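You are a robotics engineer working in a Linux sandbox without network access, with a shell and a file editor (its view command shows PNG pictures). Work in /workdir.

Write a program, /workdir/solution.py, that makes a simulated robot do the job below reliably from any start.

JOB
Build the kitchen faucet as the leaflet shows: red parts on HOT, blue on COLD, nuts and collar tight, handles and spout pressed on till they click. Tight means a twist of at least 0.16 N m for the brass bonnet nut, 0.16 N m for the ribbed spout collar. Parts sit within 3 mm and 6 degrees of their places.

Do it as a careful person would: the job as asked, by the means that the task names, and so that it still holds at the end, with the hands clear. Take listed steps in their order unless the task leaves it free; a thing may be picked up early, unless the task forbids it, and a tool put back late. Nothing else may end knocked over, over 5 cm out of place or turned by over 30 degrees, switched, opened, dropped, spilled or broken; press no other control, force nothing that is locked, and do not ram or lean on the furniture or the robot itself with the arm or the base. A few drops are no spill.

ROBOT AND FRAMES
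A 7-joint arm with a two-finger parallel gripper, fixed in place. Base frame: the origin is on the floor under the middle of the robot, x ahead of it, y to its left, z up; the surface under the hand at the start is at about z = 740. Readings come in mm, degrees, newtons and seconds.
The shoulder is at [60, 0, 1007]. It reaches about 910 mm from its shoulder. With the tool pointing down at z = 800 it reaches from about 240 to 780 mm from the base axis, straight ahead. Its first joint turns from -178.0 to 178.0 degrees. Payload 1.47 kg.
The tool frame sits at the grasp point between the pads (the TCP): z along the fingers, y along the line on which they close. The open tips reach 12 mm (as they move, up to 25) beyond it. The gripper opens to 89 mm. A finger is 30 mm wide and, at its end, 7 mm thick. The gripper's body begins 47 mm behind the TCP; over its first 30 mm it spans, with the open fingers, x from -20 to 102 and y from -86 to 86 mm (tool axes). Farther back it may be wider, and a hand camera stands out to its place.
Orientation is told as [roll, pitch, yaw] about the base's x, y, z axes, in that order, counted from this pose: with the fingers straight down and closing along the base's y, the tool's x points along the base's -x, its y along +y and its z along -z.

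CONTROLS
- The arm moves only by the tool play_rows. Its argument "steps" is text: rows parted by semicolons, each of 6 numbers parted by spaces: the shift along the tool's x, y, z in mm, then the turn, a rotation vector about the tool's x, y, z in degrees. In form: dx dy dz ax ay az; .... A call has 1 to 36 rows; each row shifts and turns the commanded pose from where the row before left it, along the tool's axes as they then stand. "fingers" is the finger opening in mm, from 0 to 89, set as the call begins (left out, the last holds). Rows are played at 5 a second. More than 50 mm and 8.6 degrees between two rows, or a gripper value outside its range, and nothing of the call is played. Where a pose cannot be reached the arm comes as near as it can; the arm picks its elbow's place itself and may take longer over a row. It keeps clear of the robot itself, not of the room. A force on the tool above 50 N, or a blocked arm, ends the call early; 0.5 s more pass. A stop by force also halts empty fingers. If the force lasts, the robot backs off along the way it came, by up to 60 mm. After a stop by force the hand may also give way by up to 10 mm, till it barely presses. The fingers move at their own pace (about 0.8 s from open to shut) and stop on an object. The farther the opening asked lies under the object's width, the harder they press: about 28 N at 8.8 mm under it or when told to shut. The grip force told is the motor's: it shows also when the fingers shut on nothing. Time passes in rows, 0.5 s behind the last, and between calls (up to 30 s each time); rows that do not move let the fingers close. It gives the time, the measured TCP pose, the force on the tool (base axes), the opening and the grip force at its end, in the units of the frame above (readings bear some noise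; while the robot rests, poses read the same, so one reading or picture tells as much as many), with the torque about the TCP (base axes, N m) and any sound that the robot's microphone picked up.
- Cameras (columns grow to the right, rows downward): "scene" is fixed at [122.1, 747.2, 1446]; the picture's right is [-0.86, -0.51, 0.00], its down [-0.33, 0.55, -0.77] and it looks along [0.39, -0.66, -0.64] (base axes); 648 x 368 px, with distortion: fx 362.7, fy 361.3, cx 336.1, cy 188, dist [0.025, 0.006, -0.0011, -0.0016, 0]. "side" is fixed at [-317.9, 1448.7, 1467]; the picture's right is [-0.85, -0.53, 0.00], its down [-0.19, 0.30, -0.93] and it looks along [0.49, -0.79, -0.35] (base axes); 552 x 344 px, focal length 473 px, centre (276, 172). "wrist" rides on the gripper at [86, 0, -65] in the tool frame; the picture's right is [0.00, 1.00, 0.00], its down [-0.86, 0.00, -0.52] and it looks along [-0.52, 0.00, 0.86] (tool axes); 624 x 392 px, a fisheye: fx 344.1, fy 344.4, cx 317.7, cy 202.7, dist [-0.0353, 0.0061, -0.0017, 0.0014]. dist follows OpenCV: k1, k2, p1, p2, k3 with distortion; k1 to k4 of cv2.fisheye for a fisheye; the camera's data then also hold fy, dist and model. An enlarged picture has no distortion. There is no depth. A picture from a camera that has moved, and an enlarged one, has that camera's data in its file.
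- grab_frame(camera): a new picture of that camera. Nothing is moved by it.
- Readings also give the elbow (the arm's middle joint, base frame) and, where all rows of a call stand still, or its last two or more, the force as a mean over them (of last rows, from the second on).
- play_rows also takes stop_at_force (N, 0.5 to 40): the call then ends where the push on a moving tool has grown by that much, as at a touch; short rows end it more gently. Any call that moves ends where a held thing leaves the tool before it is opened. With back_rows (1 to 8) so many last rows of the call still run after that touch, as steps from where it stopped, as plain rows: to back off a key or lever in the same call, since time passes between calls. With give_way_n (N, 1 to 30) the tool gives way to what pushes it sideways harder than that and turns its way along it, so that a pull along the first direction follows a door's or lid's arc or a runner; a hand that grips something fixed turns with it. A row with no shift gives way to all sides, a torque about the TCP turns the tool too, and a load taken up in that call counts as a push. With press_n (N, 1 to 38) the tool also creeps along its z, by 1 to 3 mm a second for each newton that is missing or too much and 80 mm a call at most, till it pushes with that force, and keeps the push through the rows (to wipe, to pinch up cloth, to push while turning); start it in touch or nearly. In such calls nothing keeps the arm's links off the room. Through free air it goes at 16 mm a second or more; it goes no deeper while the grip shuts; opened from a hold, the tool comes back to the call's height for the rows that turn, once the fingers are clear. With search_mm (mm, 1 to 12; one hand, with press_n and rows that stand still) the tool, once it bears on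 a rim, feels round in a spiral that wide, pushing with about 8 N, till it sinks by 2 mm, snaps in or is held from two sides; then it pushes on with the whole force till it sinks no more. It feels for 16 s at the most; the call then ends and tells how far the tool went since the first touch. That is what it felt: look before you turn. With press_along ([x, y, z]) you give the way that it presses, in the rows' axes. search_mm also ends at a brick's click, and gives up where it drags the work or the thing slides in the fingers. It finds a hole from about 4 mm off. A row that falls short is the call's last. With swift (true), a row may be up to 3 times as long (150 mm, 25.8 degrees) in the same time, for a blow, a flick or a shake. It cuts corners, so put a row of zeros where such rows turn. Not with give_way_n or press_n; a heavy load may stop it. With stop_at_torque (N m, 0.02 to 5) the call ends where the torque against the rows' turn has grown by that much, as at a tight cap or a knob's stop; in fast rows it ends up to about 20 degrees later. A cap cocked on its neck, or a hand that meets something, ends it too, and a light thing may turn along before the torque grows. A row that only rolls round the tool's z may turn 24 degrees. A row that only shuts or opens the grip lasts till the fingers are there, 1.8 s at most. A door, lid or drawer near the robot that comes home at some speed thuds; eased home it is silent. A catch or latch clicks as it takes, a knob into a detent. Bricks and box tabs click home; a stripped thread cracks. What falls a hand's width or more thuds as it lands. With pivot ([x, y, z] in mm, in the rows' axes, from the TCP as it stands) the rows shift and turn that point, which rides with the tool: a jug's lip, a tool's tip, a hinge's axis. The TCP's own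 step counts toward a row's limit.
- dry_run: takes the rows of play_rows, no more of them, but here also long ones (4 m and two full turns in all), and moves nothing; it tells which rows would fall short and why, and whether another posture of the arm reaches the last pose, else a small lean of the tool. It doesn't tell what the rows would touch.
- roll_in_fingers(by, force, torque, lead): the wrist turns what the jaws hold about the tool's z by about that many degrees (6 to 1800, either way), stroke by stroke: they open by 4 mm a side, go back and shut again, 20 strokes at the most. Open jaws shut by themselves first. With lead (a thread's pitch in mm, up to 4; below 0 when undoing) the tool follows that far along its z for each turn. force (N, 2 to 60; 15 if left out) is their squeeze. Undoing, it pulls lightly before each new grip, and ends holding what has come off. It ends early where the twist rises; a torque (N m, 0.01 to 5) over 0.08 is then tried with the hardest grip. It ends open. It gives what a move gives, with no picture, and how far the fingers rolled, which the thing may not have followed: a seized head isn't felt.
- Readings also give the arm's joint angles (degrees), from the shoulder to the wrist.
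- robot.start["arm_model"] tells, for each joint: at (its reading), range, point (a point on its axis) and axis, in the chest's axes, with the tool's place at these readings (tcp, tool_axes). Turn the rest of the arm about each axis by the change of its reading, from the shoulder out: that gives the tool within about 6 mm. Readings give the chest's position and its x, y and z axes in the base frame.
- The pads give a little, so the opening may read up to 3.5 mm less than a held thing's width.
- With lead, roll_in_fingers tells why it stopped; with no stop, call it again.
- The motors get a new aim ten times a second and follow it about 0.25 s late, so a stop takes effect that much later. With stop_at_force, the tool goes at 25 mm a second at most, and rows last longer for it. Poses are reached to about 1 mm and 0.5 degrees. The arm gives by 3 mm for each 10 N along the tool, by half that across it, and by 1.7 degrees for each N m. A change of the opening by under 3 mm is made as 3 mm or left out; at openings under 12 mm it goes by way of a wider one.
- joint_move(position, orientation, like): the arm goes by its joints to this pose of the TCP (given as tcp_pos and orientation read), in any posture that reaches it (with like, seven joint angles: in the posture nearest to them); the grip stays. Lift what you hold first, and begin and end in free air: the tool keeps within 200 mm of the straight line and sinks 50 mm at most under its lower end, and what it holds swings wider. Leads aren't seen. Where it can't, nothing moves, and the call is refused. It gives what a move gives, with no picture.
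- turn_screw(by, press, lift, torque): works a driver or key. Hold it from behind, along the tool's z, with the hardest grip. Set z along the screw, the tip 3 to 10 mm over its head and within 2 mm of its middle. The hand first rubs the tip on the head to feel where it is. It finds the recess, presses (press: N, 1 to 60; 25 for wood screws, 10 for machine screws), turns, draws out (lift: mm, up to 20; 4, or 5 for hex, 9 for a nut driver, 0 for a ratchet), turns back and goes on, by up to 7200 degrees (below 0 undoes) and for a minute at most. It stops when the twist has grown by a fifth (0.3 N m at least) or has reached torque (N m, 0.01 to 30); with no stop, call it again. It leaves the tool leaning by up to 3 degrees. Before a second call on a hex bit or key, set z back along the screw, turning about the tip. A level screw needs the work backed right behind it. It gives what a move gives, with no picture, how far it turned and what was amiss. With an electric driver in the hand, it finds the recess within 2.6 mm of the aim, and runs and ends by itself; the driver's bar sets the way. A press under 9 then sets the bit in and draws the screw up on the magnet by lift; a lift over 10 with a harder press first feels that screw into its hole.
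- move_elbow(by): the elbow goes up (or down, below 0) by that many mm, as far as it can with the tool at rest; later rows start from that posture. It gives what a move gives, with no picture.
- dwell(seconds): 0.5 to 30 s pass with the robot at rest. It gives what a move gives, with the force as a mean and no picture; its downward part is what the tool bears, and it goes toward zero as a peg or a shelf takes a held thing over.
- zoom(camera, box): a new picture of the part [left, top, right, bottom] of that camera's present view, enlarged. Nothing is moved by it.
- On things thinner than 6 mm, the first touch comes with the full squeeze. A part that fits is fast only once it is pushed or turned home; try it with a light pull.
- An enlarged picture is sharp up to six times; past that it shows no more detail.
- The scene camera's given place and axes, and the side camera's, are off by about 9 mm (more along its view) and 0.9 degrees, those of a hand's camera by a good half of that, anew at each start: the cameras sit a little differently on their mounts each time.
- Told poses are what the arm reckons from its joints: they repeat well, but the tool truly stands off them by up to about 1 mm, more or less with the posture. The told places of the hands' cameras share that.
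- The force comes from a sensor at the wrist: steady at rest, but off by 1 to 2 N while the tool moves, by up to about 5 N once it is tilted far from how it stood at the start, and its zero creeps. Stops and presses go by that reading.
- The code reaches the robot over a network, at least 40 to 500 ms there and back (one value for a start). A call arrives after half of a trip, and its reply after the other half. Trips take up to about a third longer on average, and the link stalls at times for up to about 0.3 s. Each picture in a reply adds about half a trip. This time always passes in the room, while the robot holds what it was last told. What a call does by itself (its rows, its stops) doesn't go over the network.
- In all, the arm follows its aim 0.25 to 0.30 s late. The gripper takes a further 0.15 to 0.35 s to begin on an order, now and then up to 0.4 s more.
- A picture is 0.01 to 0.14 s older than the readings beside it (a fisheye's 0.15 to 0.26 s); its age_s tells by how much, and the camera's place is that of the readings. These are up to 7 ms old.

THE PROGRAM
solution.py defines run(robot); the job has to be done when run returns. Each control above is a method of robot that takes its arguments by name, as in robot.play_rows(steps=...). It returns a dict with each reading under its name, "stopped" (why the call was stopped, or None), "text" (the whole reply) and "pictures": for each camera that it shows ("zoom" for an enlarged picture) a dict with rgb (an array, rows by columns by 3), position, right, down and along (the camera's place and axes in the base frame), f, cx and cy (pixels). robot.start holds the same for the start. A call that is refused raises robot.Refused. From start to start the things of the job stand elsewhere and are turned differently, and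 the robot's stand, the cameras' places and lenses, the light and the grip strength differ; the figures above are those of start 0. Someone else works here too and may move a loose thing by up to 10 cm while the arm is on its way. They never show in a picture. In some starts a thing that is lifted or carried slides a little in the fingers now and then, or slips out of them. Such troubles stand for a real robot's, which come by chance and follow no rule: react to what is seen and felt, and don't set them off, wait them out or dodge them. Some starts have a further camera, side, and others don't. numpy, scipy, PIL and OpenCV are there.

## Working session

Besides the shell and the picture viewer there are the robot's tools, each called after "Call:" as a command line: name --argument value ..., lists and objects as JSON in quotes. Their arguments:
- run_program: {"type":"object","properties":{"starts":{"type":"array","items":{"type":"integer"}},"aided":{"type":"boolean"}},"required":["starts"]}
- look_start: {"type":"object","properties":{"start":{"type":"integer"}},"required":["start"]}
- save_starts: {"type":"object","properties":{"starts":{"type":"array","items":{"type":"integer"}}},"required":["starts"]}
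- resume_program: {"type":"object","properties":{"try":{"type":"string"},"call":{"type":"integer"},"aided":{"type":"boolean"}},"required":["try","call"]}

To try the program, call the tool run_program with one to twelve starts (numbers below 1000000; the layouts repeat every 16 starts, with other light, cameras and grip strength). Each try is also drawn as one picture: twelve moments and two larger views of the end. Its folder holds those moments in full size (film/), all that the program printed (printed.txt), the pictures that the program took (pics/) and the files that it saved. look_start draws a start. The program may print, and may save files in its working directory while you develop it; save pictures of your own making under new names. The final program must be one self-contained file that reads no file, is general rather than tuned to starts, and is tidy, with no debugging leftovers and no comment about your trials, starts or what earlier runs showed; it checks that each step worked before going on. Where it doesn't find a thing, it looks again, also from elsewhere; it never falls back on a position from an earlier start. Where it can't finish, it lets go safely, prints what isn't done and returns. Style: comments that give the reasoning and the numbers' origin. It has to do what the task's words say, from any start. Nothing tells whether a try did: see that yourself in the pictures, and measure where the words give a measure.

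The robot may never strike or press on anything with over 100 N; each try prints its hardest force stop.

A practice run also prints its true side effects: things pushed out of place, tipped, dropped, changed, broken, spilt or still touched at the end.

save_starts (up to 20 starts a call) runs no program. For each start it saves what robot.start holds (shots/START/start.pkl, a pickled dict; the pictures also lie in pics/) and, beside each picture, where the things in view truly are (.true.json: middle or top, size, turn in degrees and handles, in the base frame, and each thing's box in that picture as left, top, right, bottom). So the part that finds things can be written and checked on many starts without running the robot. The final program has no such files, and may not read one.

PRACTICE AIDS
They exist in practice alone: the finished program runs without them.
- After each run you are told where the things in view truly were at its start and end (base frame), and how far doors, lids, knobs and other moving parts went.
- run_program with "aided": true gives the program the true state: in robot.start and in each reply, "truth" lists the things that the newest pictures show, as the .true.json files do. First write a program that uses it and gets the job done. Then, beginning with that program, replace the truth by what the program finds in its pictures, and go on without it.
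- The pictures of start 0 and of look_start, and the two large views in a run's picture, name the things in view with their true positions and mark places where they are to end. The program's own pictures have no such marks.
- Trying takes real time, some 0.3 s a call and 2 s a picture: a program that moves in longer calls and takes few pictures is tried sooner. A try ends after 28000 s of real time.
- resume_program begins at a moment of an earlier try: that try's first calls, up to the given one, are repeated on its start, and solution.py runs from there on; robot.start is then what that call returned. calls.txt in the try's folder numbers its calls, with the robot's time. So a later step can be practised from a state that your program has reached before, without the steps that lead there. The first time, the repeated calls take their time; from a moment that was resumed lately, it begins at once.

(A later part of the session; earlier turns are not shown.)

```bash
cd /workdir && cat dev/src/90_job.py dev/src/10_head.py
```

```text
# ---------------------------------------------------------------- the job

TIGHT = 0.27        # N m; well over the 0.16 asked, and under the 0.45 at which the pads slip on the collar
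THREAD = 1080       # degrees from where a thread catches to its seat


class Job(Hand):
    def __init__(self, robot):
        super().__init__(robot)
        # In the leaflet's order, each with the side that it goes on: 1 is HOT, -1 is COLD.
        self.steps = [(Thing(kind, colour=colour), side) for kind, colour, side in (
            ('plate', None, 0), ('cartridge', 'red', 1), ('cartridge', 'blue', -1),
            ('nut', None, 1), ('nut', None, -1), ('collar', None, 0), ('bell', None, 1), ('bell', None, -1),
            ('spout', None, 0), ('handle', 'red', 1), ('handle', 'blue', -1))]
        self.done, self.clicked = [], []
        self.axis_shifts = collections.defaultdict(lambda: np.zeros(3))     # felt while screwing, by pipe

    def build(self):
        self.find_deck()
        self.survey([part for part, _ in self.steps])
        self.calibrate_closely()
        trace_ck(self, 'survey')
        self.assemble()

    def assemble(self):
        for part, side in self.steps:
            if part not in self.done:
                part.post = side * self.hot_side * VALVE_SPACING
                self.fit_part(part)
                self.done.append(part)
                trace_ck(self, 'step%d' % len(self.done))

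    def fit_part(self, part):
        for attempt in range(8):
            try:
                if self.arm.load and (self.arm.load[0] is not part or attempt % 2 == 0):
                    self.set_down()
                if part.frame is None:
                    self.seek_on_pipe(part)
                if self.lost():
                    self.seek()
                if not part.mounted:
                    self.mount(part)
                return self.finish(part)
            except Trouble as trouble:
                trace_fail(self)
                if attempt == 7 or isinstance(trouble, Missing):
                    raise
                print(f'{part}: {trouble}; trying again')

    def seat(self, part, height, yaw=0.0):
        return shifted(self.deck.frame @ upright(0, part.post, height, yaw), self.axis_shifts[part.post])

    def height(self, frame):
        return frame[2, 3] - self.deck.frame[2, 3]

    def mount(self, part):
        """Brings the part onto its pipe, as far as the grip that carries it can push it."""
        arm, fitting = self.arm, FITTINGS[part.kind]
        seats = [self.seat(part, fitting.rest, yaw) for yaw in fitting.yaws]
        if not arm.load:
            self.make_room(part, seats)
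            self.take(part, seats)
        clicks = arm.clicks
        frame = self.feel_in(seats, fitting)
        if arm.clicks > clicks:
            self.clicked.append(part)
        part.mounted = True
        self.let_go(frame)

    def match_on_pipe(self, part, frame):
        """Fits the part on its pipe in a close picture. Returns its pose and the match's merit."""
        fitting, shape = FITTINGS[part.kind], part.shape
        view, blocks = self.look_at(part, frame, 10), self.blocks([part])
        if part.kind == 'spout':        # seen along its stem, it shows its turn but not its height
            frame = upright(*frame[:3, 3], yaw_of(match_spout(frame, [view], blocks)))
        else:
            yaws = spread(shape.period / 2, 5) if shape.period in (60, 90) else (0,)
            heights = np.arange(fitting.home - 3, fitting.entry + 3, 0.7) - self.height(frame)
            frame, _ = search(shape, [view], turned(frame, yaws), lattice(spread(1, 1), spread(1, 1), heights), blocks)
            frame, _ = fit(shape, [view], frame, (0.5, 0.5, 3, 0, 0, 5 if shape.period else 0), blocks, (1.5, 0.8, 0.5))
        score = merit(part, frame, [view], blocks)
        trace('inspect', part, view.number, round(score, 2), (inverse(self.seat(part, 0)) @ frame)[:3, 3], round(yaw_of(inverse(self.deck.frame) @ frame), 1))
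        return pose(self.seat(part, self.height(frame))[:3, 3], frame[:3, :3]), score

    def inspect(self, part):
        """How far over its home a mounted part stands. Where the picture is unclear, what was felt last stands."""
        frame, score = self.match_on_pipe(part, part.frame)
        if score > (1 if part.kind == 'spout' else 0.75):
            part.frame = frame
        return self.height(part.frame) - FITTINGS[part.kind].home

    def seek_on_pipe(self, part):
        """A part that slips out over its pipe may well drop onto it."""
        fitting = FITTINGS[part.kind]
        seat, way = self.seat(part, fitting.rest, fitting.yaws[0]), self.deck.frame[:3, :3] @ turn('y', -35) @ UP
        if length(part.last_seen[:2] - seat[:2, 3]) < 40 and self.go_to_see(carry(seat, part.shape.middle), (260, 300, 350), seen_from(way)):
            frame, score = self.match_on_pipe(part, seat)
            if score > 1.1:     # a cartridge then leans on its seal, so it has to be set in anew
                part.frame, part.mounted = frame, part.kind != 'cartridge'

    def askew(self, part):
        """By how many degrees a handle or the spout is turned from its place in the leaflet."""
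        if part.kind not in ('handle', 'spout'):
            return 0.0
        return wrap(yaw_of(inverse(self.deck.frame) @ part.frame) - FITTINGS[part.kind].yaws[0], part.shape.period)

    def finish(self, part):
        """Gets a mounted part home, and checks that it is there."""
        over = self.inspect(part)
        if part not in self.clicked and (abs(self.askew(part)) > 2.5 or part.kind == 'spout'):
            self.set_square(part)
            over = self.inspect(part)
        if part not in self.clicked and abs(self.askew(part)) > 4:      # once it has clicked, it cannot be turned
            raise Trouble(f'it stands {self.askew(part):.0f} degrees askew')
        if part.kind in ('nut', 'collar'):
            self.screw(part)
            over = self.inspect(part)
        elif part.kind == 'cartridge' and over > 1.5 or part.kind == 'handle' and part not in self.clicked:
            self.press(part)
            over = self.height(part.frame) - FITTINGS[part.kind].home       # as felt; a picture tells it only to 4 mm
        if part.kind in ('handle', 'spout') and part not in self.clicked:
            problem = 'it has not clicked'
        elif over > 2.5 and part not in self.clicked:
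            problem = f'it stands {over:.0f} mm too high'
        else:
            return
        # It is taken up and set on anew, unless its thread has caught.
        part.mounted = part.kind in ('nut', 'collar') and self.height(part.frame) < FITTINGS[part.kind].taken
        raise Trouble(problem)

    def set_square(self, part):
        """Takes hold of a handle or the spout on its pipe, from straight above, and turns it square.

        The spout is pushed home in this grip too, since its top is not over its stem.
        """
        arm, solids, clicks = self.arm, self.solids([part]), self.arm.clicks
        square = part.frame @ upright(0, 0, 0, -self.askew(part))
        grip = min(grips_on_pipe(part.kind), key=lambda grip: self.seat_cost(grip.hold, grip.opening, part.frame, solids))
        self.way_out(part, grip, solids)
        arm.travel(shifted(part.frame @ grip.hold, grip.reach * grip.way), grip.opening)
        self.grasp(part, grip)
        line = square @ grip.hold
        if abs(self.askew(part)) > 1:
            arm.straight(line, stop_at_torque=0.2)
            trace('turned square', part, round(self.askew(part), 1), arm.stopped, arm.twist)
        if part.kind == 'spout' and part not in self.clicked:
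            trace_line(self, part)
            arm.push(line, 43, line[2, 3] - 25, lambda: arm.clicks > clicks)
        if arm.clicks > clicks:
            self.clicked.append(part)
        self.let_go(square)

    def upright_poses(self, part, tips, gap, headings):
        """The hand upright over the part's pipe, with its tips at that height; and its room in each pose."""
        place = self.seat(part, tips + tip_reach(gap))[:3, 3]
        frames = [pose(place, tool_axes(heading)) for heading in headings]
        rooms = self.arm.clearance(frames, gap, self.solids([part]))
        wound = np.abs([self.arm.polar(frame)[3] for frame in frames])
        return frames, np.where(wound < 160, np.minimum(rooms, 10) - 0.01 * wound, -np.inf)

    def press(self, part):
        """Presses on the part's top with the shut fingertips."""
        arm, clicks = self.arm, self.arm.clicks
        frames, rooms = self.upright_poses(part, self.height(part.frame) + part.shape.height + 5, 0, range(0, 360, 15))
        line = frames[int(np.argmax(rooms))]
        arm.travel(shifted(line, 20 * UP), 0)
        arm.straight(line, stop_at_force=LIGHT_TOUCH)
        arm.settle(line)
        trace_line(self, part)
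        foot = self.height(arm.push(line, 43, line[2, 3] - 35, lambda: arm.clicks > clicks)) - tip_reach(0) - part.shape.height
        trace('pressed', part, round(foot, 1), arm.clicks - clicks)
        part.frame = shifted(part.frame, (foot - self.height(part.frame)) * UP)
        if arm.clicks > clicks:
            self.clicked.append(part)
        arm.withdraw(50)
        arm.fingers(50)

    def screw(self, part):
        """Turns a nut or the collar down in strokes, until it stands the full twist."""
        arm = self.arm
        width, tips = (34, 28) if part.kind == 'nut' else (38, 24)
        opening = width + 12            # clears the nut's corners, 39 across
        # The nut's flats come round every 60 degrees, so strokes begin there and are a multiple of that.
        headings = yaw_of(part.frame) + np.arange(0, 360, 10)
        frames, rooms = self.upright_poses(part, tips, opening, headings)
        room, stroke, first = max((min(rooms[first - k] for k in range(stroke // 10 + 2)) + stroke / 30, stroke, first)
                                  for stroke in (60, 120, 180) for first in range(0, 36, 6 if part.kind == 'nut' else 1))
        if room - stroke / 30 < 0:
            raise Trouble('there is no room to turn it')
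        start, axis = frames[first], frames[first][:3, 3].copy()
        arm.travel(shifted(start, 60 * UP), opening)
        if arm.straight(start, stop_at_force=LIGHT_TOUCH):
            arm.withdraw(SAFE_HEIGHT)
            raise Trouble('the hand met something on its way down')
        turned_by, tight = 0.0, False
        while not tight and turned_by < 2 * THREAD:
            arm.settle(start, within=0.6)
            tare, tare_twist = arm.force, arm.twist
            arm.fingers(width - SQUEEZE)
            before, pull = arm.pose, arm.force - tare
            stopped = arm.roll(stroke, 20, press_n=4, stop_at_torque=TIGHT) or arm.twist - tare_twist > TIGHT / 2
            # The part's pull on the fingers tells where its axis truly is.
            pull = 0.06 * (pull + arm.force - tare) + 0.25 * (before + arm.pose - 2 * start)[:3, 3]
            trace('stroke', stroke, round(arm.twist - tare_twist, 2), arm.gap, arm.force - tare, (arm.pose - start)[:3, 3], stopped)
            tight = bool(stopped) and self.tighten(tare_twist)
            went = wrap(arm.polar(before)[3] - arm.polar(arm.pose)[3] - stroke / 2) + stroke / 2
            arm.fingers(opening)
            turned_by += max(went, 30)
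            if not tight:
                start = shifted(start, np.clip(pull, -0.7, 0.7) * (1, 1, 0) * (not stopped))
                if stopped and part.kind == 'nut':      # the flats now stand otherwise
                    start = pose(start[:3, 3], turn('z', -wrap(went, 60)) @ start[:3, :3])
                arm.roll(arm.polar(arm.pose)[3] - arm.polar(start)[3])
        trace('screwed', part, round(turned_by), start[:3, 3] - axis)
        self.axis_shifts[part.post] += 0.7 * (start[:3, 3] - axis)
        arm.withdraw(SAFE_HEIGHT)
        if not tight:
            raise Trouble('it does not get tight')
        part.frame = shifted(part.frame, (FITTINGS[part.kind].home - self.height(part.frame)) * UP * (turned_by > 0.9 * THREAD))

    def tighten(self, tare):
        """Twists on in small steps, till the full twist is read at rest.

        A fast stroke springs back from its stop, which may undo the thread a little.
        """
        arm = self.arm
        for _ in range(20):
            if arm.twist - tare >= TIGHT:
                break
            # Pads and wrist give 3 to 14 degrees for each N m; before the seat, the thread turns freely.
            arm.roll(0.5 if arm.twist - tare > 0.06 else 1.0)
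        trace('tighten', round(arm.twist - tare, 2), arm.gap)
        return arm.twist - tare > 0.8 * TIGHT

    def stand_clear(self):
        """Lets go of what is held, and takes the hand up and away from the work."""
        arm = self.arm
        if arm.load:
            with contextlib.suppress(Trouble):
                self.set_down()
        if arm.load:
            self.lay_down()
        arm.travel(arm.from_polar([400, arm.polar(arm.pose)[1], 1130, 0, 0, 0])[0], 89)


def run(robot):
    job = make_job(robot)
    for stage in (job.build, job.stand_clear):
        try:
            stage()
        except Exception as error:      # whatever ends the work, the hand is to let go safely
            trace_fail(job)
            print(f'could not {stage.__name__.replace("_", " ")}: {error}')
    left = [str(part) for part, _ in job.steps if part not in job.done]
    print('not done: ' + ', '.join(left) if left else 'the faucet is built')
"""Builds the kitchen faucet as its leaflet shows.

Order: deck plate, cartridges, nuts and collar, bell covers, spout and handles.
Every thing is found in the wrist camera's pictures by fitting its known edges.
Every move is checked against a model of the hand, the arm and the things found.
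Units are mm, degrees, N and N m. A pose is a 4 x 4 matrix in the base frame.
"""
import collections
import contextlib
import functools
import itertools
import math
import re

import cv2
import numpy as np
from scipy.optimize import least_squares
from scipy.spatial.transform import Rotation

UP = np.array([0.0, 0.0, 1.0])
FINGERS_DOWN = np.diag([1.0, -1.0, -1.0])   # tool axes with the camera on the +x side
TOLD_ZERO = np.diag([-1.0, 1.0, -1.0])      # tool axes at the told orientation [0, 0, 0]
NOMINAL_BENCH = 740.0                       # from the task; measured once the deck is found


class Trouble(Exception):
    """A step did not work out; the caller may try it again."""


class Unreachable(Trouble):
    """No safe pose or way was found, or the arm fell short of it."""


class Missing(Trouble):
    """A thing was looked for everywhere, in vain."""


# ---------------------------------------------------------------- geometry

def turn(axis, degrees):
    return Rotation.from_euler(axis, degrees, degrees=True).as_matrix()


def pose(place=(0, 0, 0), axes=None):
    result = np.eye(4)
    result[:3, 3] = place
    if axes is not None:
        result[:3, :3] = axes
    return result


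def upright(x, y, z, yaw=0.0):
    return pose((x, y, z), turn('z', yaw))


def nudge(step):
    """The pose of a shift and a rotation vector."""
    return pose(step[:3], Rotation.from_rotvec(step[3:], degrees=True).as_matrix())


def shifted(frame, by):
    return pose(frame[:3, 3] + by, frame[:3, :3])


def inverse(frame):
    return pose(-frame[:3, :3].T @ frame[:3, 3], frame[:3, :3].T)


def carry(frame, points):
    return np.asarray(points, float) @ frame[:3, :3].T + frame[:3, 3]


def length(vectors):
    return np.linalg.norm(vectors, axis=-1)


def unit(vectors):
    return vectors / (length(vectors)[..., None] + 1e-12)


def wrap(degrees, period=360.0):
    return (degrees + period / 2) % period - period / 2


def bearing(vector):
    return math.degrees(math.atan2(vector[1], vector[0]))


def yaw_of(frame):
    return bearing(frame[:3, 0])


def lean_of(frame):
    return math.degrees(math.acos(np.clip(frame[2, 2], -1, 1)))


def apart(a, b):
    """Distance and angle between two poses."""
    angle = Rotation.from_matrix(a[:3, :3].T @ b[:3, :3]).magnitude()
    return length(a[:3, 3] - b[:3, 3]), math.degrees(angle)


def tool_axes(heading, pitch=0.0):
    """The camera's side faces `heading`; pitch swings the fingers toward that side."""
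    return turn('z', heading) @ FINGERS_DOWN @ turn('y', pitch)


def spread(reach, step):
    """Values from -reach to reach, through 0."""
    count = int(round(reach / step))
    return np.arange(-count, count + 1) * float(step)
```

```bash
cd /workdir && cat dev/src/45_finding.py dev/src/70_grips.py; cat dev/t12.py
```

```text
class Chart(Plan):
    """Several pictures laid over each other on one level grid.

    Redrawn for the height of an edge, all pictures show that edge at the same place,
    while things of other heights blur out. So matching there tells the kinds apart.
    """

    def __init__(self, frame, half_x, half_y, views, blocks):
        super().__init__(frame, spread(half_x, 1.5), spread(half_y, 1.5))
        self.views, self.blocks, self.layers = views, blocks, {}

    def layer(self, height):
        """The mean edge field, redness, blueness and contrast at that height."""
        if height not in self.layers:
            total, weights = 0.0, 0.15
            for view in self.views:
                steep = unit(view.eye - self.points[::6, ::6])[..., 2] ** 3
                weight = (self.seen(view, height, self.blocks) * cv2.resize(steep, self.points.shape[1::-1]))[..., None]
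                image = self.draw(view, height)
                colours = [np.clip(tint, 0, 0.6) for tint in tints(image).values()]
                levels = np.log(image.astype(np.float32) + 6)
                contrast = np.minimum(length(cv2.GaussianBlur(levels, (0, 0), 1) - cv2.GaussianBlur(levels, (0, 0), 3)), 0.2)
                total, weights = total + weight * np.dstack([edge_field(image), *colours, contrast]), weights + weight
            self.layers[height] = (total / weights).astype(np.float32)
        return self.layers[height]

    def by_edges(self, shape, most, yaws=None):
        """Rough frames where the shape's sharp, level edges show."""
        level = (shape.radii == 0) & (np.abs(shape.tangents[:, 2]) < 0.01) & (shape.points[:, 2] < 100)
        reach = length(shape.points[level, :2]).max()
        skip = 2 if reach > 50 else 1       # long edges are found on a coarser grid, for speed
        step, half = self.step * skip, int(reach / self.step / skip) + 2
        if yaws is None:
            yaws = np.arange(0, shape.period or 1, min(20, math.degrees(1.5 * step / reach)))
        scores = [0.0] * len(yaws)
        for height in np.unique(shape.points[level, 2]):
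            chosen = level & (shape.points[:, 2] == height)
            field = cv2.GaussianBlur(self.layer(height)[..., :2], (0, 0), 0.5 * skip)[::skip, ::skip]
            for index, yaw in enumerate(yaws):
                column, row = np.round((shape.points[chosen] @ turn('z', yaw).T)[:, :2] / step + half).astype(int).T
                kernel = np.zeros((2 * half + 1, 2 * half + 1, 2), np.float32)
                np.add.at(kernel, (row, column), doubled(shape.tangents[chosen] @ turn('z', yaw + 90).T) / level.sum())
                scores[index] += sum(cv2.filter2D(field[..., c], -1, kernel[..., c], borderType=cv2.BORDER_CONSTANT) for c in (0, 1))
        best = np.argmax(scores, 0)
        return [pose(self.points[::skip, ::skip][spot], self.frame[:3, :3] @ turn('z', yaws[best[spot]]))
                for spot in peaks(np.max(scores, 0), 20 / step, 0.06, most)]

    def by_colour(self, colour, height, most):
        """Rough frames under patches of that colour, about 20 mm wide."""
        tint = self.layer(height)[..., 2 if colour == 'red' else 3]
        patch = cv2.GaussianBlur(tint, (0, 0), 3.5) - cv2.GaussianBlur(tint, (0, 0), 10)
        return [pose(self.points[spot], self.frame[:3, :3]) for spot in peaks(patch, 10, 0.03, most)]

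    def by_contrast(self):
        """Rough frames under whatever stands out from the wood: a part reads about 0.12, a seam 0.03."""
        contrast = cv2.GaussianBlur(self.layer(12)[..., 4], (0, 0), 8)
        return [pose(self.points[spot], self.frame[:3, :3]) for spot in peaks(contrast, 12, 0.06, 60)]


def paint_share(thing, frame, views, blocks):
    """How much of its best painted patch shows the thing's colour.

    The paint is glossy: a patch may mirror the bench, or a lamp. Such glare is left out.
    """
    shares = [0.0]
    for patch in thing.shape.paint:
        points, pixels = carry(frame, patch), np.zeros((0, 3))
        for view in views:
            seen = view.sees(points, list(blocks) + placed(frame, thing.shape.blocks))
            if seen.any():
                pixels = np.vstack([pixels, view.sample(view.smooth, view.project(points[seen])[None])[0]])
        if len(pixels) > 3:
            coloured, glare = tints(pixels)[thing.colour] > 0.2, pixels.min(1) > 200
            shares.append(coloured.sum() / (coloured | ~glare).sum() if glare.mean() < 0.8 else 1.0)
    return max(shares)


# Least agreement for a match: midway between right and wrong matches on this kit.
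# Thin chrome bars show their edges badly, but the painted parts must show their colour too.
LEAST_AGREEMENT = {'plate': 0.42, 'nut': 0.46, 'collar': 0.5, 'bell': 0.44, 'handle': 0.2, 'cartridge': 0.2,
                   'holder': 0.25, 'leaflet': 0.25, 'spout': 0.25}
# The same for toppled parts. Chrome on its side mirrors the bench, and among so many poses a wrong one gets far by chance.
LEAST_TOPPLED = {'nut': 0.35, 'collar': 0.35, 'bell': 0.35, 'handle': 0.22, 'cartridge': 0.24}


def merit(thing, frame, views, blocks):
    """Above 1 if the pictures show the thing at that pose."""
    if thing.colour and paint_share(thing, frame, views, blocks) < 0.3:
        return 0.0
    least = (LEAST_AGREEMENT if rest_of(frame) == STANDING or thing.kind not in FALLEN else LEAST_TOPPLED)[thing.kind]
    return agreement(thing.shape, views, frame, lattice(), blocks)[0] / least


def match(thing, frame, views, blocks, reach=4.0):
    """Settles a thing that stands on the bench onto the pictures, from a rough frame."""
    shape = thing.shape
    yaws = (0,) if not shape.period else spread(shape.period // 20 * 10, 10) if shape.period <= 90 else spread(1, 1)
    grain = 1.0 if reach <= 20 else reach / 6
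    frame, _ = search(shape, views, turned(frame, yaws), lattice(spread(reach, grain), spread(reach, grain)), blocks, grain)
    leeway = (5, 5, 0, 0, 0, 10 if shape.period else 0)
    return fit(shape, views, frame, leeway, blocks, (1.5 * grain, 1.0, 0.7))[0]


def match_fallen(thing, place, views, blocks, reach, yaws):
    """Settles a thing that has fallen over onto the pictures, from a rough place on the bench.

    Returns a pose for each of its rests, and on its side for each quarter of the yaws.
    """
    shape, found = thing.shape, []
    for rest in FALLEN[thing.kind]:
        tried = yaws if rest_of(rest) == LYING else range(0, int(shape.period) or 1, 6)
        leeway = (5, 5, 0, 0, 0, 10 if len(tried) > 1 else 0)
        for first in range(0, len(tried), 15):
            frames = [frame @ rest for frame in turned(place, tried[first:first + 15])]
            frame, _ = search(shape, views, frames, lattice(spread(reach, 1), spread(reach, 1)), blocks)
            found.append(fit(shape, views, frame, leeway, blocks, (2, 1, 0.6), pose(carry(frame, shape.middle)))[0])
    return found


def middle_of_paint(thing, place, views):
    """The point near a place on the bench where the pictures agree on a patch of the thing's colour."""
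    points, shares = carry(place, lattice(spread(24, 2), spread(24, 2), np.arange(8, 48, 2))), 1.0
    for view in views:
        painted = np.float32(tints(view.rgb)[thing.colour] > 0.2)
        shares = shares * view.sample(cv2.GaussianBlur(painted, (0, 0), 7 * view.scale_at(place[:3, 3])), view.project(points)[None])[0]
    return points[shares.argmax()]


def match_propped(thing, place, views, blocks):
    """Settles a thing that leans on something onto pictures from two sides, by trying it every way round."""
    shape, grain = thing.shape, 1 if thing.kind == 'cartridge' else 2       # its rings lie close together
    if thing.colour:    # the paint that shows lies a little over its middle
        middle, shifts = middle_of_paint(thing, place, views), grain * lattice(spread(3, 1), spread(3, 1), range(-4, 3))
    else:
        middle, shifts = carry(place, shape.middle), grain * lattice(spread(5, 1), spread(5, 1), range(8))
    frames = [pose(middle, turn('ZYZ', (yaw, lean, spin))) @ pose(-shape.middle) for lean in range(6, 180, 6 * grain)
              for yaw in np.arange(0, 360, 6 * grain / math.sin(math.radians(lean))) for spin in range(0, int(shape.period) or 1, 13)]
    rough = sorted((search(shape, views, [frame], shifts, blocks, grain) for frame in frames), key=lambda item: -item[1])
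    leeway, reaches = (3, 3, 3, 8, 8, 8 if shape.period else 0), (1.5 * grain, grain, 1, 0.6)
    found = [fit(shape, views, frame, leeway, blocks, reaches, frame @ pose(shape.middle))[0] for frame, _ in rough[:12]]
    return max(found, key=lambda frame: agreement(shape, views, frame, lattice(), blocks, 0.5)[0])


def match_held(thing, frame, view, blocks):
    """Settles a thing in the fingers onto a picture, from where it was last.

    Between flat pads it can only slide along them and swivel about the line on which they close.
    A handle, which is held by its round knobs, can also roll; the long spout a very little.
    """
    shape, pads = thing.shape, view.tool @ pose((0, 0, tip_reach(view.gap) - 10))
    slides = lattice(spread(6, 1), (0,), np.arange(-6, 20, 1.0))

    def swung(start, rolls, swivels, shifts=slides, grain=1.0):
        frames = [pads @ pose(axes=turn('xy', both)) @ inverse(pads) @ start for both in itertools.product(rolls, swivels)]
        return search(shape, [view], frames, shifts @ pads[:3, :3].T, blocks, grain)[0]

    # A pose far from the last one has to fit clearly better.
    starts = [(frame, 1.15, 0), (swung(frame, (0,), spread(75 if thing.kind == 'spout' else 30, 3)), 1.0, 0)]
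    if thing.kind == 'handle':
        starts.append((swung(frame, spread(21, 3), (0,)), 0.9, 5))
    found = []
    for start, bonus, roll in starts:
        if shape.period in (60, 90):        # gripped askew, it may have turned toward its flats or knobs
            start = search(shape, [view], turned(start, spread(12, 2)), lattice(), blocks)[0]
        if thing.kind == 'spout':           # a third of a degree is a millimetre at its spigot
            start, roll = swung(start, spread(1, 0.33), spread(3.3, 0.33), lattice(spread(3, 0.5), (0,), spread(3, 1)), 0.5), 0.5
        settled = fit(shape, [view], start, (2, 0.3 + roll / 3, 2, roll, 2, roll), blocks, (1.5, 0.8, 0.5), pads)[0]
        found.append((bonus * agreement(shape, [view], settled, lattice(), blocks, 0.4)[0], settled))
    trace_found(view, found)
    return max(found, key=lambda item: item[0])[1]


def match_spout(frame, views, blocks):
    """Settles the spout, which stands in a hole and may have swivelled, onto the pictures.

    The hand sees it along the plane of its bend, so its lean in that plane is kept.
    """
    shape = SHAPES['spout']
    frame, _ = search(shape, views, turned(frame, spread(18, 1.5)), lattice(spread(2, 1), spread(2, 1)), blocks)
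    return fit(shape, views, frame, (0.7, 0.7, 0, 0.7, 0, 3), blocks, (1.5, 1.0, 0.6))[0]


# ---------------------------------------------------------------- choosing a grip

class Grip:
    """One way to take a thing. hold: the tool's pose in the thing's frame."""

    def __init__(self, cost, width, point, heading, pitch, aside=0.0, spare=14.0, depth=None):
        """point: where the pads' lowest corner is to be; aside: how far off their middle the thing is held.

        With a depth, the point instead lies between the pads, that far behind their tips.
        """
        self.pitch, self.width, self.opening = pitch, width, width + spare
        # Fingers straight down slip least; a narrow opening or the pad's edge leave less room for error.
        self.cost = cost + abs(wrap(pitch, 180)) + 2 * abs(aside) + 2 * max(0, 14 - spare)
        sine, axes = math.sin(math.radians(pitch)), tool_axes(heading, pitch)
        if depth is None:
            # A tilted pad meets the thing near its low corner, so that as much of it as can be bears.
            across, depth = -10.5 * math.sin(math.radians(2 * pitch)), 0
            point = point + (15 * abs(sine) + across * sine) * UP + aside * turn('z', heading)[:, 0]
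        else:
            across = -aside
        self.hold = pose(point - axes @ (across, 0, tip_reach(width) - depth), axes)
        self.way = self.reach = None        # the way out to free air, and its length
        self.rough = False                  # the thing may swivel or tumble as the fingers shut


PITCHES = (0, 10, -10, 20, -20, 30, -30, 40, -40, 50, 60)
ALL_ROUND = range(0, 360, 15)
BETWEEN_KNOBS, ALONG_KNOBS = np.arange(45, 360, 90), np.arange(0, 360, 90)      # of a handle


def family(cost, width, point, headings, asides=(0,), pitches=PITCHES, spares=(14, 8), depth=None):
    return [Grip(cost, width, point, *rest, depth) for rest in itertools.product(headings, pitches, asides, spares)]


def on_gooseneck(x):
    return np.array([x, 0, SPOUT_STEM + math.sqrt(x * (2 * SPOUT_BEND - x))])


@functools.cache
def righting_grips(kind, rest):
    """For a fallen part. The hand leans one way to take it and the other way to set it down.

    That turns it by a quarter turn, so a part that is upside down is first laid on its side.
    Near the bench the hand can lean by 70 degrees with its camera on top, and by 40 the other way.
    """
    slants = np.array([30, -30, 40, -40, 50, -50, 60, -60, 70, -70, 89, -89])
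    if kind == 'cartridge':
        return [grip for z in (24, 27) for grip in family(z, 20, z * UP, (0, 180), (-10, 10), slants[2:], depth=6)]
    if kind == 'handle' and rest == LYING:
        return [grip for depth in (14, 10) for width, headings in ((45, BETWEEN_KNOBS), (58, ALONG_KNOBS))
                for grip in family(-3 * depth, width, HANDLE_HUB, headings, pitches=slants, depth=depth)]
    # The nut lies on a flat, so it is taken by its corners. Only the pads' corners reach it, or the handle's foot.
    width, z, asides, depth, headings = {'nut': (39, 7.5, (10,), 4, np.arange(30, 360, 60)),
                                         'handle': (24, 8, (10,), 6, BETWEEN_KNOBS),
                                         'collar': (38, 15, (0, 5), 7, range(0, 360, 30)),
                                         'bell': (50, 14, (-5, 0, 5), 7, range(0, 360, 30))}[kind]
    slants, straight, deep = (np.array([-30, 55, 60, 70]), 89, 13) if rest == LYING else (np.array([150, 235, 240, 250]), 180, 5.5)
    return (family(0, width, z * UP, headings, asides, slants, (14,), depth)
            + family(90, width, z * UP, headings, (0,), (straight,), (14,), deep))


def rough_grips(thing, level):
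    """The last resort for a part that has fallen into a corner: across all of it, from whichever side has room."""
    under, grips = pose((*thing.middle[:2], level)), []
    body = carry(inverse(under) @ thing.frame, thing.shape.skin)
    for heading in ALL_ROUND:
        along, across, _ = (body @ turn('z', heading)).T
        width, middle = np.ptp(across), (across.min() + across.max()) / 2
        # The tips reach farther as they shut, and must still clear the bench then.
        point = turn('z', heading) @ (0, middle, 1.5 + tip_reach(0) - tip_reach(width))
        grips += family(400 + width, width, point, (heading,), spread(20 if np.ptp(along) > 56 else 10, 10), PITCHES + (70,), (8,))
    for grip in grips:
        grip.hold, grip.rough = inverse(thing.frame) @ under @ grip.hold, True
    return grips


@functools.cache
def grips_for(kind):
    """Deep grips cost least, since a thing may slide down between the pads by 15 mm and more."""
    if kind == 'plate':
        return [grip for x in spread(30, 15) for grip in family(0.5 * abs(x), 56, (x, 0, 2), (0, 180), pitches=PITCHES[:5])]
    if kind == 'spout':
        # Best by its bend, over its centre of mass at x = 36: held by the stem, it swings far round if it slips.
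        return (family(0, 18, on_gooseneck(36), (0, 180), pitches=PITCHES[:7], spares=(24,), depth=26)
                + family(15, 18, on_gooseneck(24), (0, 180), pitches=PITCHES[:7], spares=(24,), depth=26)
                + family(70, 18, (4, 0, SPOUT_STEM), (0, 180), pitches=PITCHES[:7], spares=(24,))
                + family(40, 18, (0, 0, 100), ALL_ROUND, (7,), (45, 60, 75), (24,)))
    if kind == 'cartridge':     # by its neck; all below that goes into the pipe
        return family(0, 16, (0, 0, 29), ALL_ROUND, spread(10, 5))
    if kind == 'nut':           # by its flats, or less well a little askew
        flats = np.arange(0, 360, 60)
        return (family(0, 34, (0, 0, 2.2), flats, spread(10, 5))
                + family(30, 35.5, (0, 0, 2.2), np.r_[flats - 12, flats + 12], spread(10, 5), spares=(11,)))
    if kind == 'handle':        # with two knobs on the two edges of each pad, else by the ends of two knobs
        between, along = BETWEEN_KNOBS, ALONG_KNOBS
        return (family(0, 45, HANDLE_HUB, between, pitches=PITCHES[:5], depth=17)
                + family(20, 45, HANDLE_HUB, between, pitches=PITCHES[:1], depth=7)
                + family(20, 45, HANDLE_HUB, between, pitches=PITCHES[1:3], depth=10)
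                + family(20, 58, HANDLE_HUB, along, spread(5, 5), depth=15)
                + family(45, 58, HANDLE_HUB, along, spread(5, 5), depth=7)
                + family(45, 58, HANDLE_HUB, np.r_[along - 12, along + 12], spread(5, 5), depth=15)
                + family(70, 58, HANDLE_HUB, np.r_[along - 12, along + 12], spread(5, 5), PITCHES[:5], depth=7)
                + family(100, 58, HANDLE_HUB, np.r_[along - 12, along, along + 12], spread(10, 5), PITCHES[:3], depth=4.5))
    width = {'collar': 38, 'bell': 50}[kind]
    return (family(0, width, (0, 0, 2.5), ALL_ROUND, spread(10, 5))
            + family(30, width, (0, 0, 16), ALL_ROUND, spread(10, 5), spares=(8,)))


def grips_on_pipe(kind):
    """For turning and pushing a handle or the spout: from straight above, over its axis.

    The spout is taken so deep that the palm is 4 mm over its bend. The pads slide at about
    25 N, and then the palm pushes on.
    """
    if kind == 'spout':
        return family(0, 18, (4, 0, SPOUT_STEM - 18), (0, 180), pitches=(0,), spares=(24,))
    return [grip for grip in grips_for(kind) if grip.cost == 0]


def hook_for(heading, pitch):
    """The shut fingers, leaning, with their low corner 7 mm deep in the plate's middle hole.

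    At that depth the corner is about 16 by 14 mm across, in a hole of 29 mm.
    """
    hook, axes = Grip(0, 0, (0, 0, 0), heading, pitch, spare=0), tool_axes(heading, pitch)
    middle = 7 / math.tan(math.radians(2 * pitch))      # of that section, from the corner
    hook.hold = pose(5 * UP - middle * turn('z', heading)[:, 0] - axes @ (-15, 0, tip_reach(0)), axes)
    return hook
_PLAN={(257, 403, 1108): [('nut', 0, 'deck', (-42, 35, 8)), ('spout', 0, 'holder', None)], (-47, 415, 1074): [('bell', 0, 'deck', (0, 55, 22)), ('handle', 0, 'strip', (-100, -33, 24))], (461, -97, 1122): [('plate', 0, 'deck', (-50, 38, 5)), ('nut', 1, 'strip', (-70, 0, 22))], (332, 322, 1122): [('bell', 1, 'strip', (-110, -32, 22)), ('collar', 0, 'lay', None)], (52, 488, 1059): [('nut', 0, 'strip', (-110, -30, 20)), ('spout', 0, 'holder', None)], (362, -145, 1102): [('cartridge', 1, 'deck', (-42, -40, 6)), ('bell', 0, 'strip', (-75, 0, 22))], (376, 109, 1069): [('handle', 1, 'strip', (-80, -31, 24)), ('nut', 1, 'deck', (0, -50, 20))]}

_mount=Job.mount; _USED=set()
def _mount2(self,part):
    arm=self.arm; key=[k for k in _PLAN if length(np.array(k)-arm.start[:3,3])<2]
    for i,(kind,which,where,p) in enumerate(_PLAN[key[0]] if key else ()):
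        if i in _USED or part is not [t for t,_ in self.steps if t.kind==kind][which] or arm.load: continue
        f=FITTINGS[part.kind]; seats=[self.seat(part,f.rest,y) for y in f.yaws]
        self.make_room(part,seats); self.take(part,seats); _USED.add(i); print('INJECT',part,where,p,'view',_N[0],'t',arm.reading['clock'])
        if where=='holder': self.set_down(); raise Trouble('injected: back in holder')
        if where=='lay': self.lay_down(); raise Trouble('injected: laid down')
        base=self.deck.frame if where=='deck' else self.holder.frame
        spots=[base@upright(*p,y) for y in ((90,270) if kind=='plate' else range(0,360,30))]
        seat=self.bring_over(spots,8); self.hold_at(seat)
        arm.load=None; arm.fingers(self.grip.opening); part.frame,part.last_seen=None,seat[:3,3]; arm.straight(shifted(arm.pose,70*UP))
        raise Trouble('injected drop')
    return _mount(self,part)
Job.mount=_mount2
```

```bash
cd /workdir && ls runs | tail -15; ls runs/047_119 | head -20; grep -n "INJECT" runs/047_119/log.txt runs/047_119/printed.txt | head; cut -c1-170 runs/047_119/printed.txt | tail -30
```

```text
046_start121
046_start122
046_start123
047_start100
047_start112
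047_start113
047_start114
047_start115
047_start117
047_start118
047_start119
047_start120
047_start121
047_start122
047_start123ls: cannot access 'runs/047_119': No such file or directory
grep: runs/047_119/log.txt: No such file or directory
grep: runs/047_119/printed.txt: No such file or directory
cut: runs/047_119/printed.txt: No such file or directory
```

```bash
cd /workdir && awk '/INJECT cart|INJECT blue|INJECT red/{f=1} f' runs/047_122/log.txt | grep -v "^      [pq]" | cut -c1-170 | head -50
```

```text
awk: fatal: cannot open file `runs/047_122/log.txt' for reading: No such file or directory
```

```bash
cd /workdir && awk '/INJECT/{f=1} f' runs/047_start122/log.txt | grep -v "^      [pq]" | cut -c1-170 | head -60
```

```text
!! INJECT blue cartridge deck (-42, -40, 6) view 46 t 338.8
  in hand blue cartridge 47 2.53 [0.76 0.65] [0.1  0.19 0.2 ] [-0.    0.19 -0.  ]
    _mount2 < fit_part
  ## at failure 368.4 [577.9, 111.2, 951.4] [-0.1, -0.4, 180.0] F [-0.2, 0.0, 0.1] M [0.02, -0.04, 0.01] gap 29.6 
!! blue cartridge: injected drop; trying again
   rests [0.05 0.1  0.1  0.06 0.06]
checked blue cartridge 51 [471.4 409.7] 0 0.0
   rests [0.02 0.03 0.04 0.03 0.02]
checked blue cartridge 52 [311.46 -76.22] 0 0.0
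   rests [0.06 0.1  0.1  0.04 0.06]
checked blue cartridge 56 [473.05 409.78] 0 0.0
   rests [0.01 0.09 0.08 0.03 0.06]
checked blue cartridge 64 [1092.25  -71.41] 0 0.0
   rests [0.02 0.06 0.05 0.04 0.02]
checked blue cartridge 66 [554.04  52.95] 0 0.0
   rests [0.02 0.08 0.07 0.07 0.08]
checked blue cartridge 68 [1050.52 -102.15] 0 0.0
   rests [0.02 0.05 0.07 0.06 0.07]
checked blue cartridge 76 [1090.37  -72.39] 0 0.0
   rests [0.03 0.09 0.07 0.07 0.09]
checked blue cartridge 78 [1050.04 -101.73] 0 0.0
unwind [ 82.  13. -96.  83.  13.  98. -84.] 780.5
   rests [0.32 0.14 0.11 0.13 0.09]
checked blue cartridge 86 [572.94 117.21] 0 1.64
grip blue cartridge 2.5 (0, 16, 30, 0)
grip blue cartridge 2.5 (0, 16, 30, 0)
    grasp < _grasp2 < take < mount < _mount2 < fit_part
  ## at failure 819.8 [572.8, 116.9, 966.1] [-0.1, 0.1, -164.9] F [-0.4, 0.4, 0.0] M [-0.04, -0.07, 0.01] gap 29.9 
!! blue cartridge: the fingers stopped at 8.2 mm, which is not the blue cartridge; trying again
unwind [ 36.  -0. -43.  84.  -0.  96. -81.] 864.5
   rests [0.02 0.05 0.07 0.05 0.05]
checked blue cartridge 99 [1089.61  -71.74] 0 0.0
   rests [0.04 0.08 0.07 0.09 0.08]
checked blue cartridge 101 [1072.57  -98.74] 0 0.0
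   rests [0.02 0.07 0.08 0.03 0.07]
checked blue cartridge 109 [1090.64  -73.99] 0 0.0
   rests [0.03 0.07 0.05 0.09 0.07]
checked blue cartridge 111 [1050.18 -102.39] 0 0.0
unwind [ 80.  15. -95.  82.  15.  99. -86.] 1148.3
   rests [0.29 0.19 0.1  0.14 0.15]
checked blue cartridge 119 [572.  124.6] 0 1.45
grip blue cartridge 3.3 (0, 16, 30, 0)
grip blue cartridge 3.3 (0, 16, 30, 0)
    grasp < _grasp2 < take < mount < _mount2 < fit_part
  ## at failure 1187.2 [571.9, 125.1, 966.4] [-0.2, 0.3, 165.0] F [-0.4, 0.7, -0.1] M [-0.08, -0.08, 0.0] gap 29.9 
!! blue cartridge: the fingers stopped at 8.2 mm, which is not the blue cartridge; trying again
unwind [ -23.    0.  -38.   83.    0.   97. -106.] 1206.9
   rests [0.02 0.03 0.04 0.03 0.03]
checked blue cartridge 123 [308.09 -73.67] 0 0.0
   rests [0.1  0.13 0.23 0.14 0.13]
checked blue cartridge 125 [436.92 438.26] 0 0.0
   rests [0.09 0.12 0.23 0.13 0.13]
checked blue cartridge 129 [436.72 438.37] 0 0.0
unwind [ 36.  -0. -43.  83.  -0.  96. -80.] 1312.6
   rests [0.02 0.06 0.09 0.04 0.05]
checked blue cartridge 137 [1090.98  -71.79] 0 0.0
   rests [0.03 0.08 0.07 0.06 0.08]
checked blue cartridge 139 [1051.26 -103.42] 0 0.0
   rests [0.02 0.07 0.08 0.05 0.08]
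checked blue cartridge 147 [1090.85  -69.22] 0 0.0
```

```bash
cd /workdir && awk '/INJECT.*nut/{f=1} f' runs/047_start119/log.txt | grep -v "^      [pq]" | cut -c1-170 | head -70; tail -3 runs/047_start119/calls.txt
```

```text
!! INJECT nut strip (-70, 0, 22) view 64 t 715.3
  in hand nut 65 1.51 [0.9  0.78] [ 0.02 -0.06  0.18] [-0.    0.01 -0.  ]
    _mount2 < fit_part
  ## at failure 736.3 [488.1, -216.5, 866.8] [0.1, -9.8, 60.0] F [-0.5, -0.4, 0.0] M [0.06, -0.07, -0.01] gap 47.2 
!! nut: injected drop; trying again
  ## play_rows 770.0 [476.7, -125.4, 1104.3] [0.2, 0.0, 21.9] F [-0.7, 0.0, -0.2] M [0.01, -0.1, 0.0] gap 88.8 ['out of reach, approached as far as the arm can: row 6 (ro
unwind [-26.  27.  16.  59. 173. -95. -34.] 771.3
   rests [0.06 0.08 0.07 0.08 0.09 0.06]
checked nut 69 [469.43 -97.32] 0 0.18
   rests [0.06 0.13 0.15 0.09 0.09 0.08]
checked nut 71 [ 423.44 -343.33] 0 0.16
   rests [0.02 0.04 0.03 0.03 0.04 0.02]
checked nut 73 [ 420.7  -109.63] 0 0.11
   rests [0.1  0.44 0.4  0.4  0.37 0.17]
checked nut 75 [ 595.79 -119.31] 90 1.42
grip nut 492.1 (-10, np.float64(39.32664586084614), np.float64(47.32664586084614), 481)
moving aside nut
grip nut 492.1 (-10, np.float64(39.32664586084614), np.float64(47.32664586084614), 481)
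   rests [0.03 0.02 0.01]
close nut 77 0.07 [14.25 -9.32 12.6 ] 90.4
   rests [0.09 0.15 0.2  0.18 0.22 0.08]
checked nut 81 [ 591.94 -256.61] 0 0.21
   rests [0.1  0.1  0.1  0.1  0.09 0.05]
checked nut 83 [461.86 -63.32] 0 0.21
   rests [0.03 0.02 0.03 0.03 0.04 0.03]
checked nut 85 [395.21 -26.02] 0 0.19
   rests [0.07 0.06 0.08 0.06 0.07 0.05]
checked nut 87 [ 519.89 -339.75] 0 0.2
   rests [0.03 0.03 0.02 0.03 0.02 0.02]
checked nut 89 [394.56  32.42] 0 0.13
   rests [0.09 0.25 0.25 0.23 0.27 0.05]
checked nut 93 [ 591.79 -256.62] 0 0.22
   rests [0.09 0.1  0.1  0.09 0.1  0.05]
checked nut 95 [461.92 -62.23] 0 0.21
   rests [0.06 0.04 0.08 0.08 0.05 0.05]
checked nut 97 [ 524.98 -340.66] 0 0.17
   rests [0.02 0.13 0.1  0.1  0.09 0.01]
checked nut 105 [ 588.43 -107.28] 0 0.07
   rests [0.03 0.03 0.06 0.04 0.05 0.01]
checked nut 107 [584.62 -67.31] 0 0.06
   rests [0.04 0.07 0.05 0.07 0.07 0.02]
checked nut 109 [474.52 -55.03] 0 0.09
   rests [0.11 0.15 0.13 0.14 0.14 0.19]
checked nut 111 [613.58 132.42] 0 0.28
   rests [0.19 0.11 0.13 0.08 0.14 0.08]
checked nut 113 [530.   179.55] 0 0.38
   rests [0.05 0.04 0.05 0.05 0.05 0.03]
checked nut 121 [ 588.06 -105.14] 0 0.1
   rests [0.1  0.1  0.13 0.09 0.23 0.06]
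checked nut 123 [ 462.54 -103.5 ] 0 0.31
   rests [0.07 0.09 0.07 0.09 0.07 0.04]
checked nut 125 [464.63 -88.59] 0 0.25
   rests [0.1  0.06 0.08 0.12 0.08 0.09]
checked nut 127 [462.47 118.11] 0 0.28
   rests [-0.01  0.04  0.06  0.05  0.04  0.01]
checked nut 135 [572.18 -87.21] 0 -0.04
   rests [0.08 0.07 0.06 0.06 0.06 0.08]
checked nut 137 [462.36 -79.74] 0 0.25
   rests [0.22 0.17 0.15 0.19 0.17 0.16]
checked nut 139 [ 488.03 -218.6 ] 0 0.7
propped nut 141 [589.33 -96.96] 63 0.96
propped nut 143 [481.98 -53.28] 64 1.73
    approach < take < move_aside < make_room < mount < _mount2 < fit_part
  ## at failure 1696.0 [424.6, -20.4, 938.6] [-0.1, 0.2, -38.5] F [-0.1, -0.5, 0.1] M [0.1, 0.0, -0.01] gap 88.8 
!! nut: no grip for the nut; trying again
    make_room < mount < _mount2 < fit_part
  ## at failure 1696.0 [424.6, -20.4, 938.6] [-0.1, 0.2, -38.5] F [-0.1, -0.5, 0.1] M [0.1, 0.0, -0.01] gap 88.8 
!! nut: there is no room to take the nut; trying again
   rests [0.06 0.07 0.11 0.07 0.12 0.05]
checked nut 147 [496.65 -69.86] 0 0.17
2719 6628.0 s dwell
2720 6628.4 s zoom
2721 6662.4 s play_rows
```

```bash
cd /workdir && sed -n 1,40p dev/mshow.py; grep -n "STRIP_HEIGHT\|PLATE_HEIGHT" dev/src/30_shapes.py dev/src/20_solids.py; cat dev/fv.py
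```

```text
# mshow.py RUN:n:KIND ... : views with the nearest thing of KIND (or the load) overlaid; KIND '-' = no overlay
from util import *
import sys
ims=[]; W=int(os.environ.get('W',400))
for a in sys.argv[1:]:
    run,n,K=a.split(':'); v=loadview(f'../runs/{run}/view{int(n):03d}.pkl'); L=v.extra['load']
    if K=='-': it=[]
    elif L: it=[(SHAPES[L[0]],v.tool@L[2])]
    else:
        T=[t for t in things_of(v) if t.frame is not None and t.kind==K]
        t=min(T,key=lambda t:length(v.project(t.middle)-v.size/2)); it=[(t.shape,t.frame)]
    im=overlay(v,it); s=W/max(im.shape[:2]); im=cv2.resize(im,None,fx=s,fy=s,interpolation=cv2.INTER_AREA)
    o=np.zeros((W,W,3),np.uint8); o[:im.shape[0],:im.shape[1]]=im[:W,:W]; cv2.putText(o,run[4:]+':'+n,(4,16),0,.5,(255,255,0)); ims.append(o)
C=int(os.environ.get('C',4))
while len(ims)%C and len(ims)>C: ims.append(ims[0]*0)
cv2.imwrite('/tmp/a.png',np.vstack([np.hstack(ims[i:i+C]) for i in range(0,len(ims),C)])[...,::-1])
dev/src/30_shapes.py:61:STRIP_HEIGHT = 15.5      # the low part of the spout's holder
dev/src/30_shapes.py:62:PLATE_HEIGHT = 12.0
dev/src/30_shapes.py:88:    z = STRIP_HEIGHT
dev/src/30_shapes.py:104:    curves = [ring(14.5, PLATE_HEIGHT, x=x) for x in (-VALVE_SPACING, 0, VALVE_SPACING)]
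from util import *
def from_view(f,s):
    v=loadview(f); b=Job(FakeRobot(s%16)); b.things=things_of(v); b.deck=b.things[0]; b.level=b.deck.frame[2,3]-80; b.mapped=True; b.hot_side=1
    a=b.arm; a.reading=dict(a.reading); setpose(a,v.tool); return b,v
def setpose(a,T):
    a.reading['tcp_pos']=T[:3,3].tolist(); a.reading['orientation']=Rotation.from_matrix(T[:3,:3]@TOLD_ZERO).as_euler('xyz',degrees=True).tolist()
if __name__=='__main__':
    for f in ('../runs/035_start41/view080.pkl','../runs/035_start2/view192.pkl'):
        v=loadview(f); t=min((t for t in things_of(v) if t.kind=='handle' and t.frame is not None and t.fallen),key=lambda t:length(t.middle-v.tool[:3,3])); print(paint_share(t,t.frame,[v],[]))
    b,v=from_view('../runs/035_start17/view087.pkl',17); a=b.arm
    T=shifted(v.tool,55*UP); setpose(a,T); a.reading['finger_gap']=59
    t=[t for t in b.things if str(t)=='red handle'][0]; t.frame=None
    print(a.polar(T),a.kinematics.solve([T])[:2])
    for way in (UP,b.deck.frame[:3,:3]@turn('z',180)@turn('y',35)@UP):
        try:
            g=a.viewpoint(np.array([396,-199,740.]),(300,350,400,460),seen_from(way)); print(a.polar(g)); print(len(a.route(g,89)))
        except Trouble as e: print(e)
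```

```bash
cd /workdir/dev && python3 mshow.py 047_start119:74:- 047_start119:75:- 047_start119:138:- 047_start119:139:- 047_start119:142:- 047_start119:143:- 047_start122:85:- 047_start122:86:-
```

```text
(no output)
```

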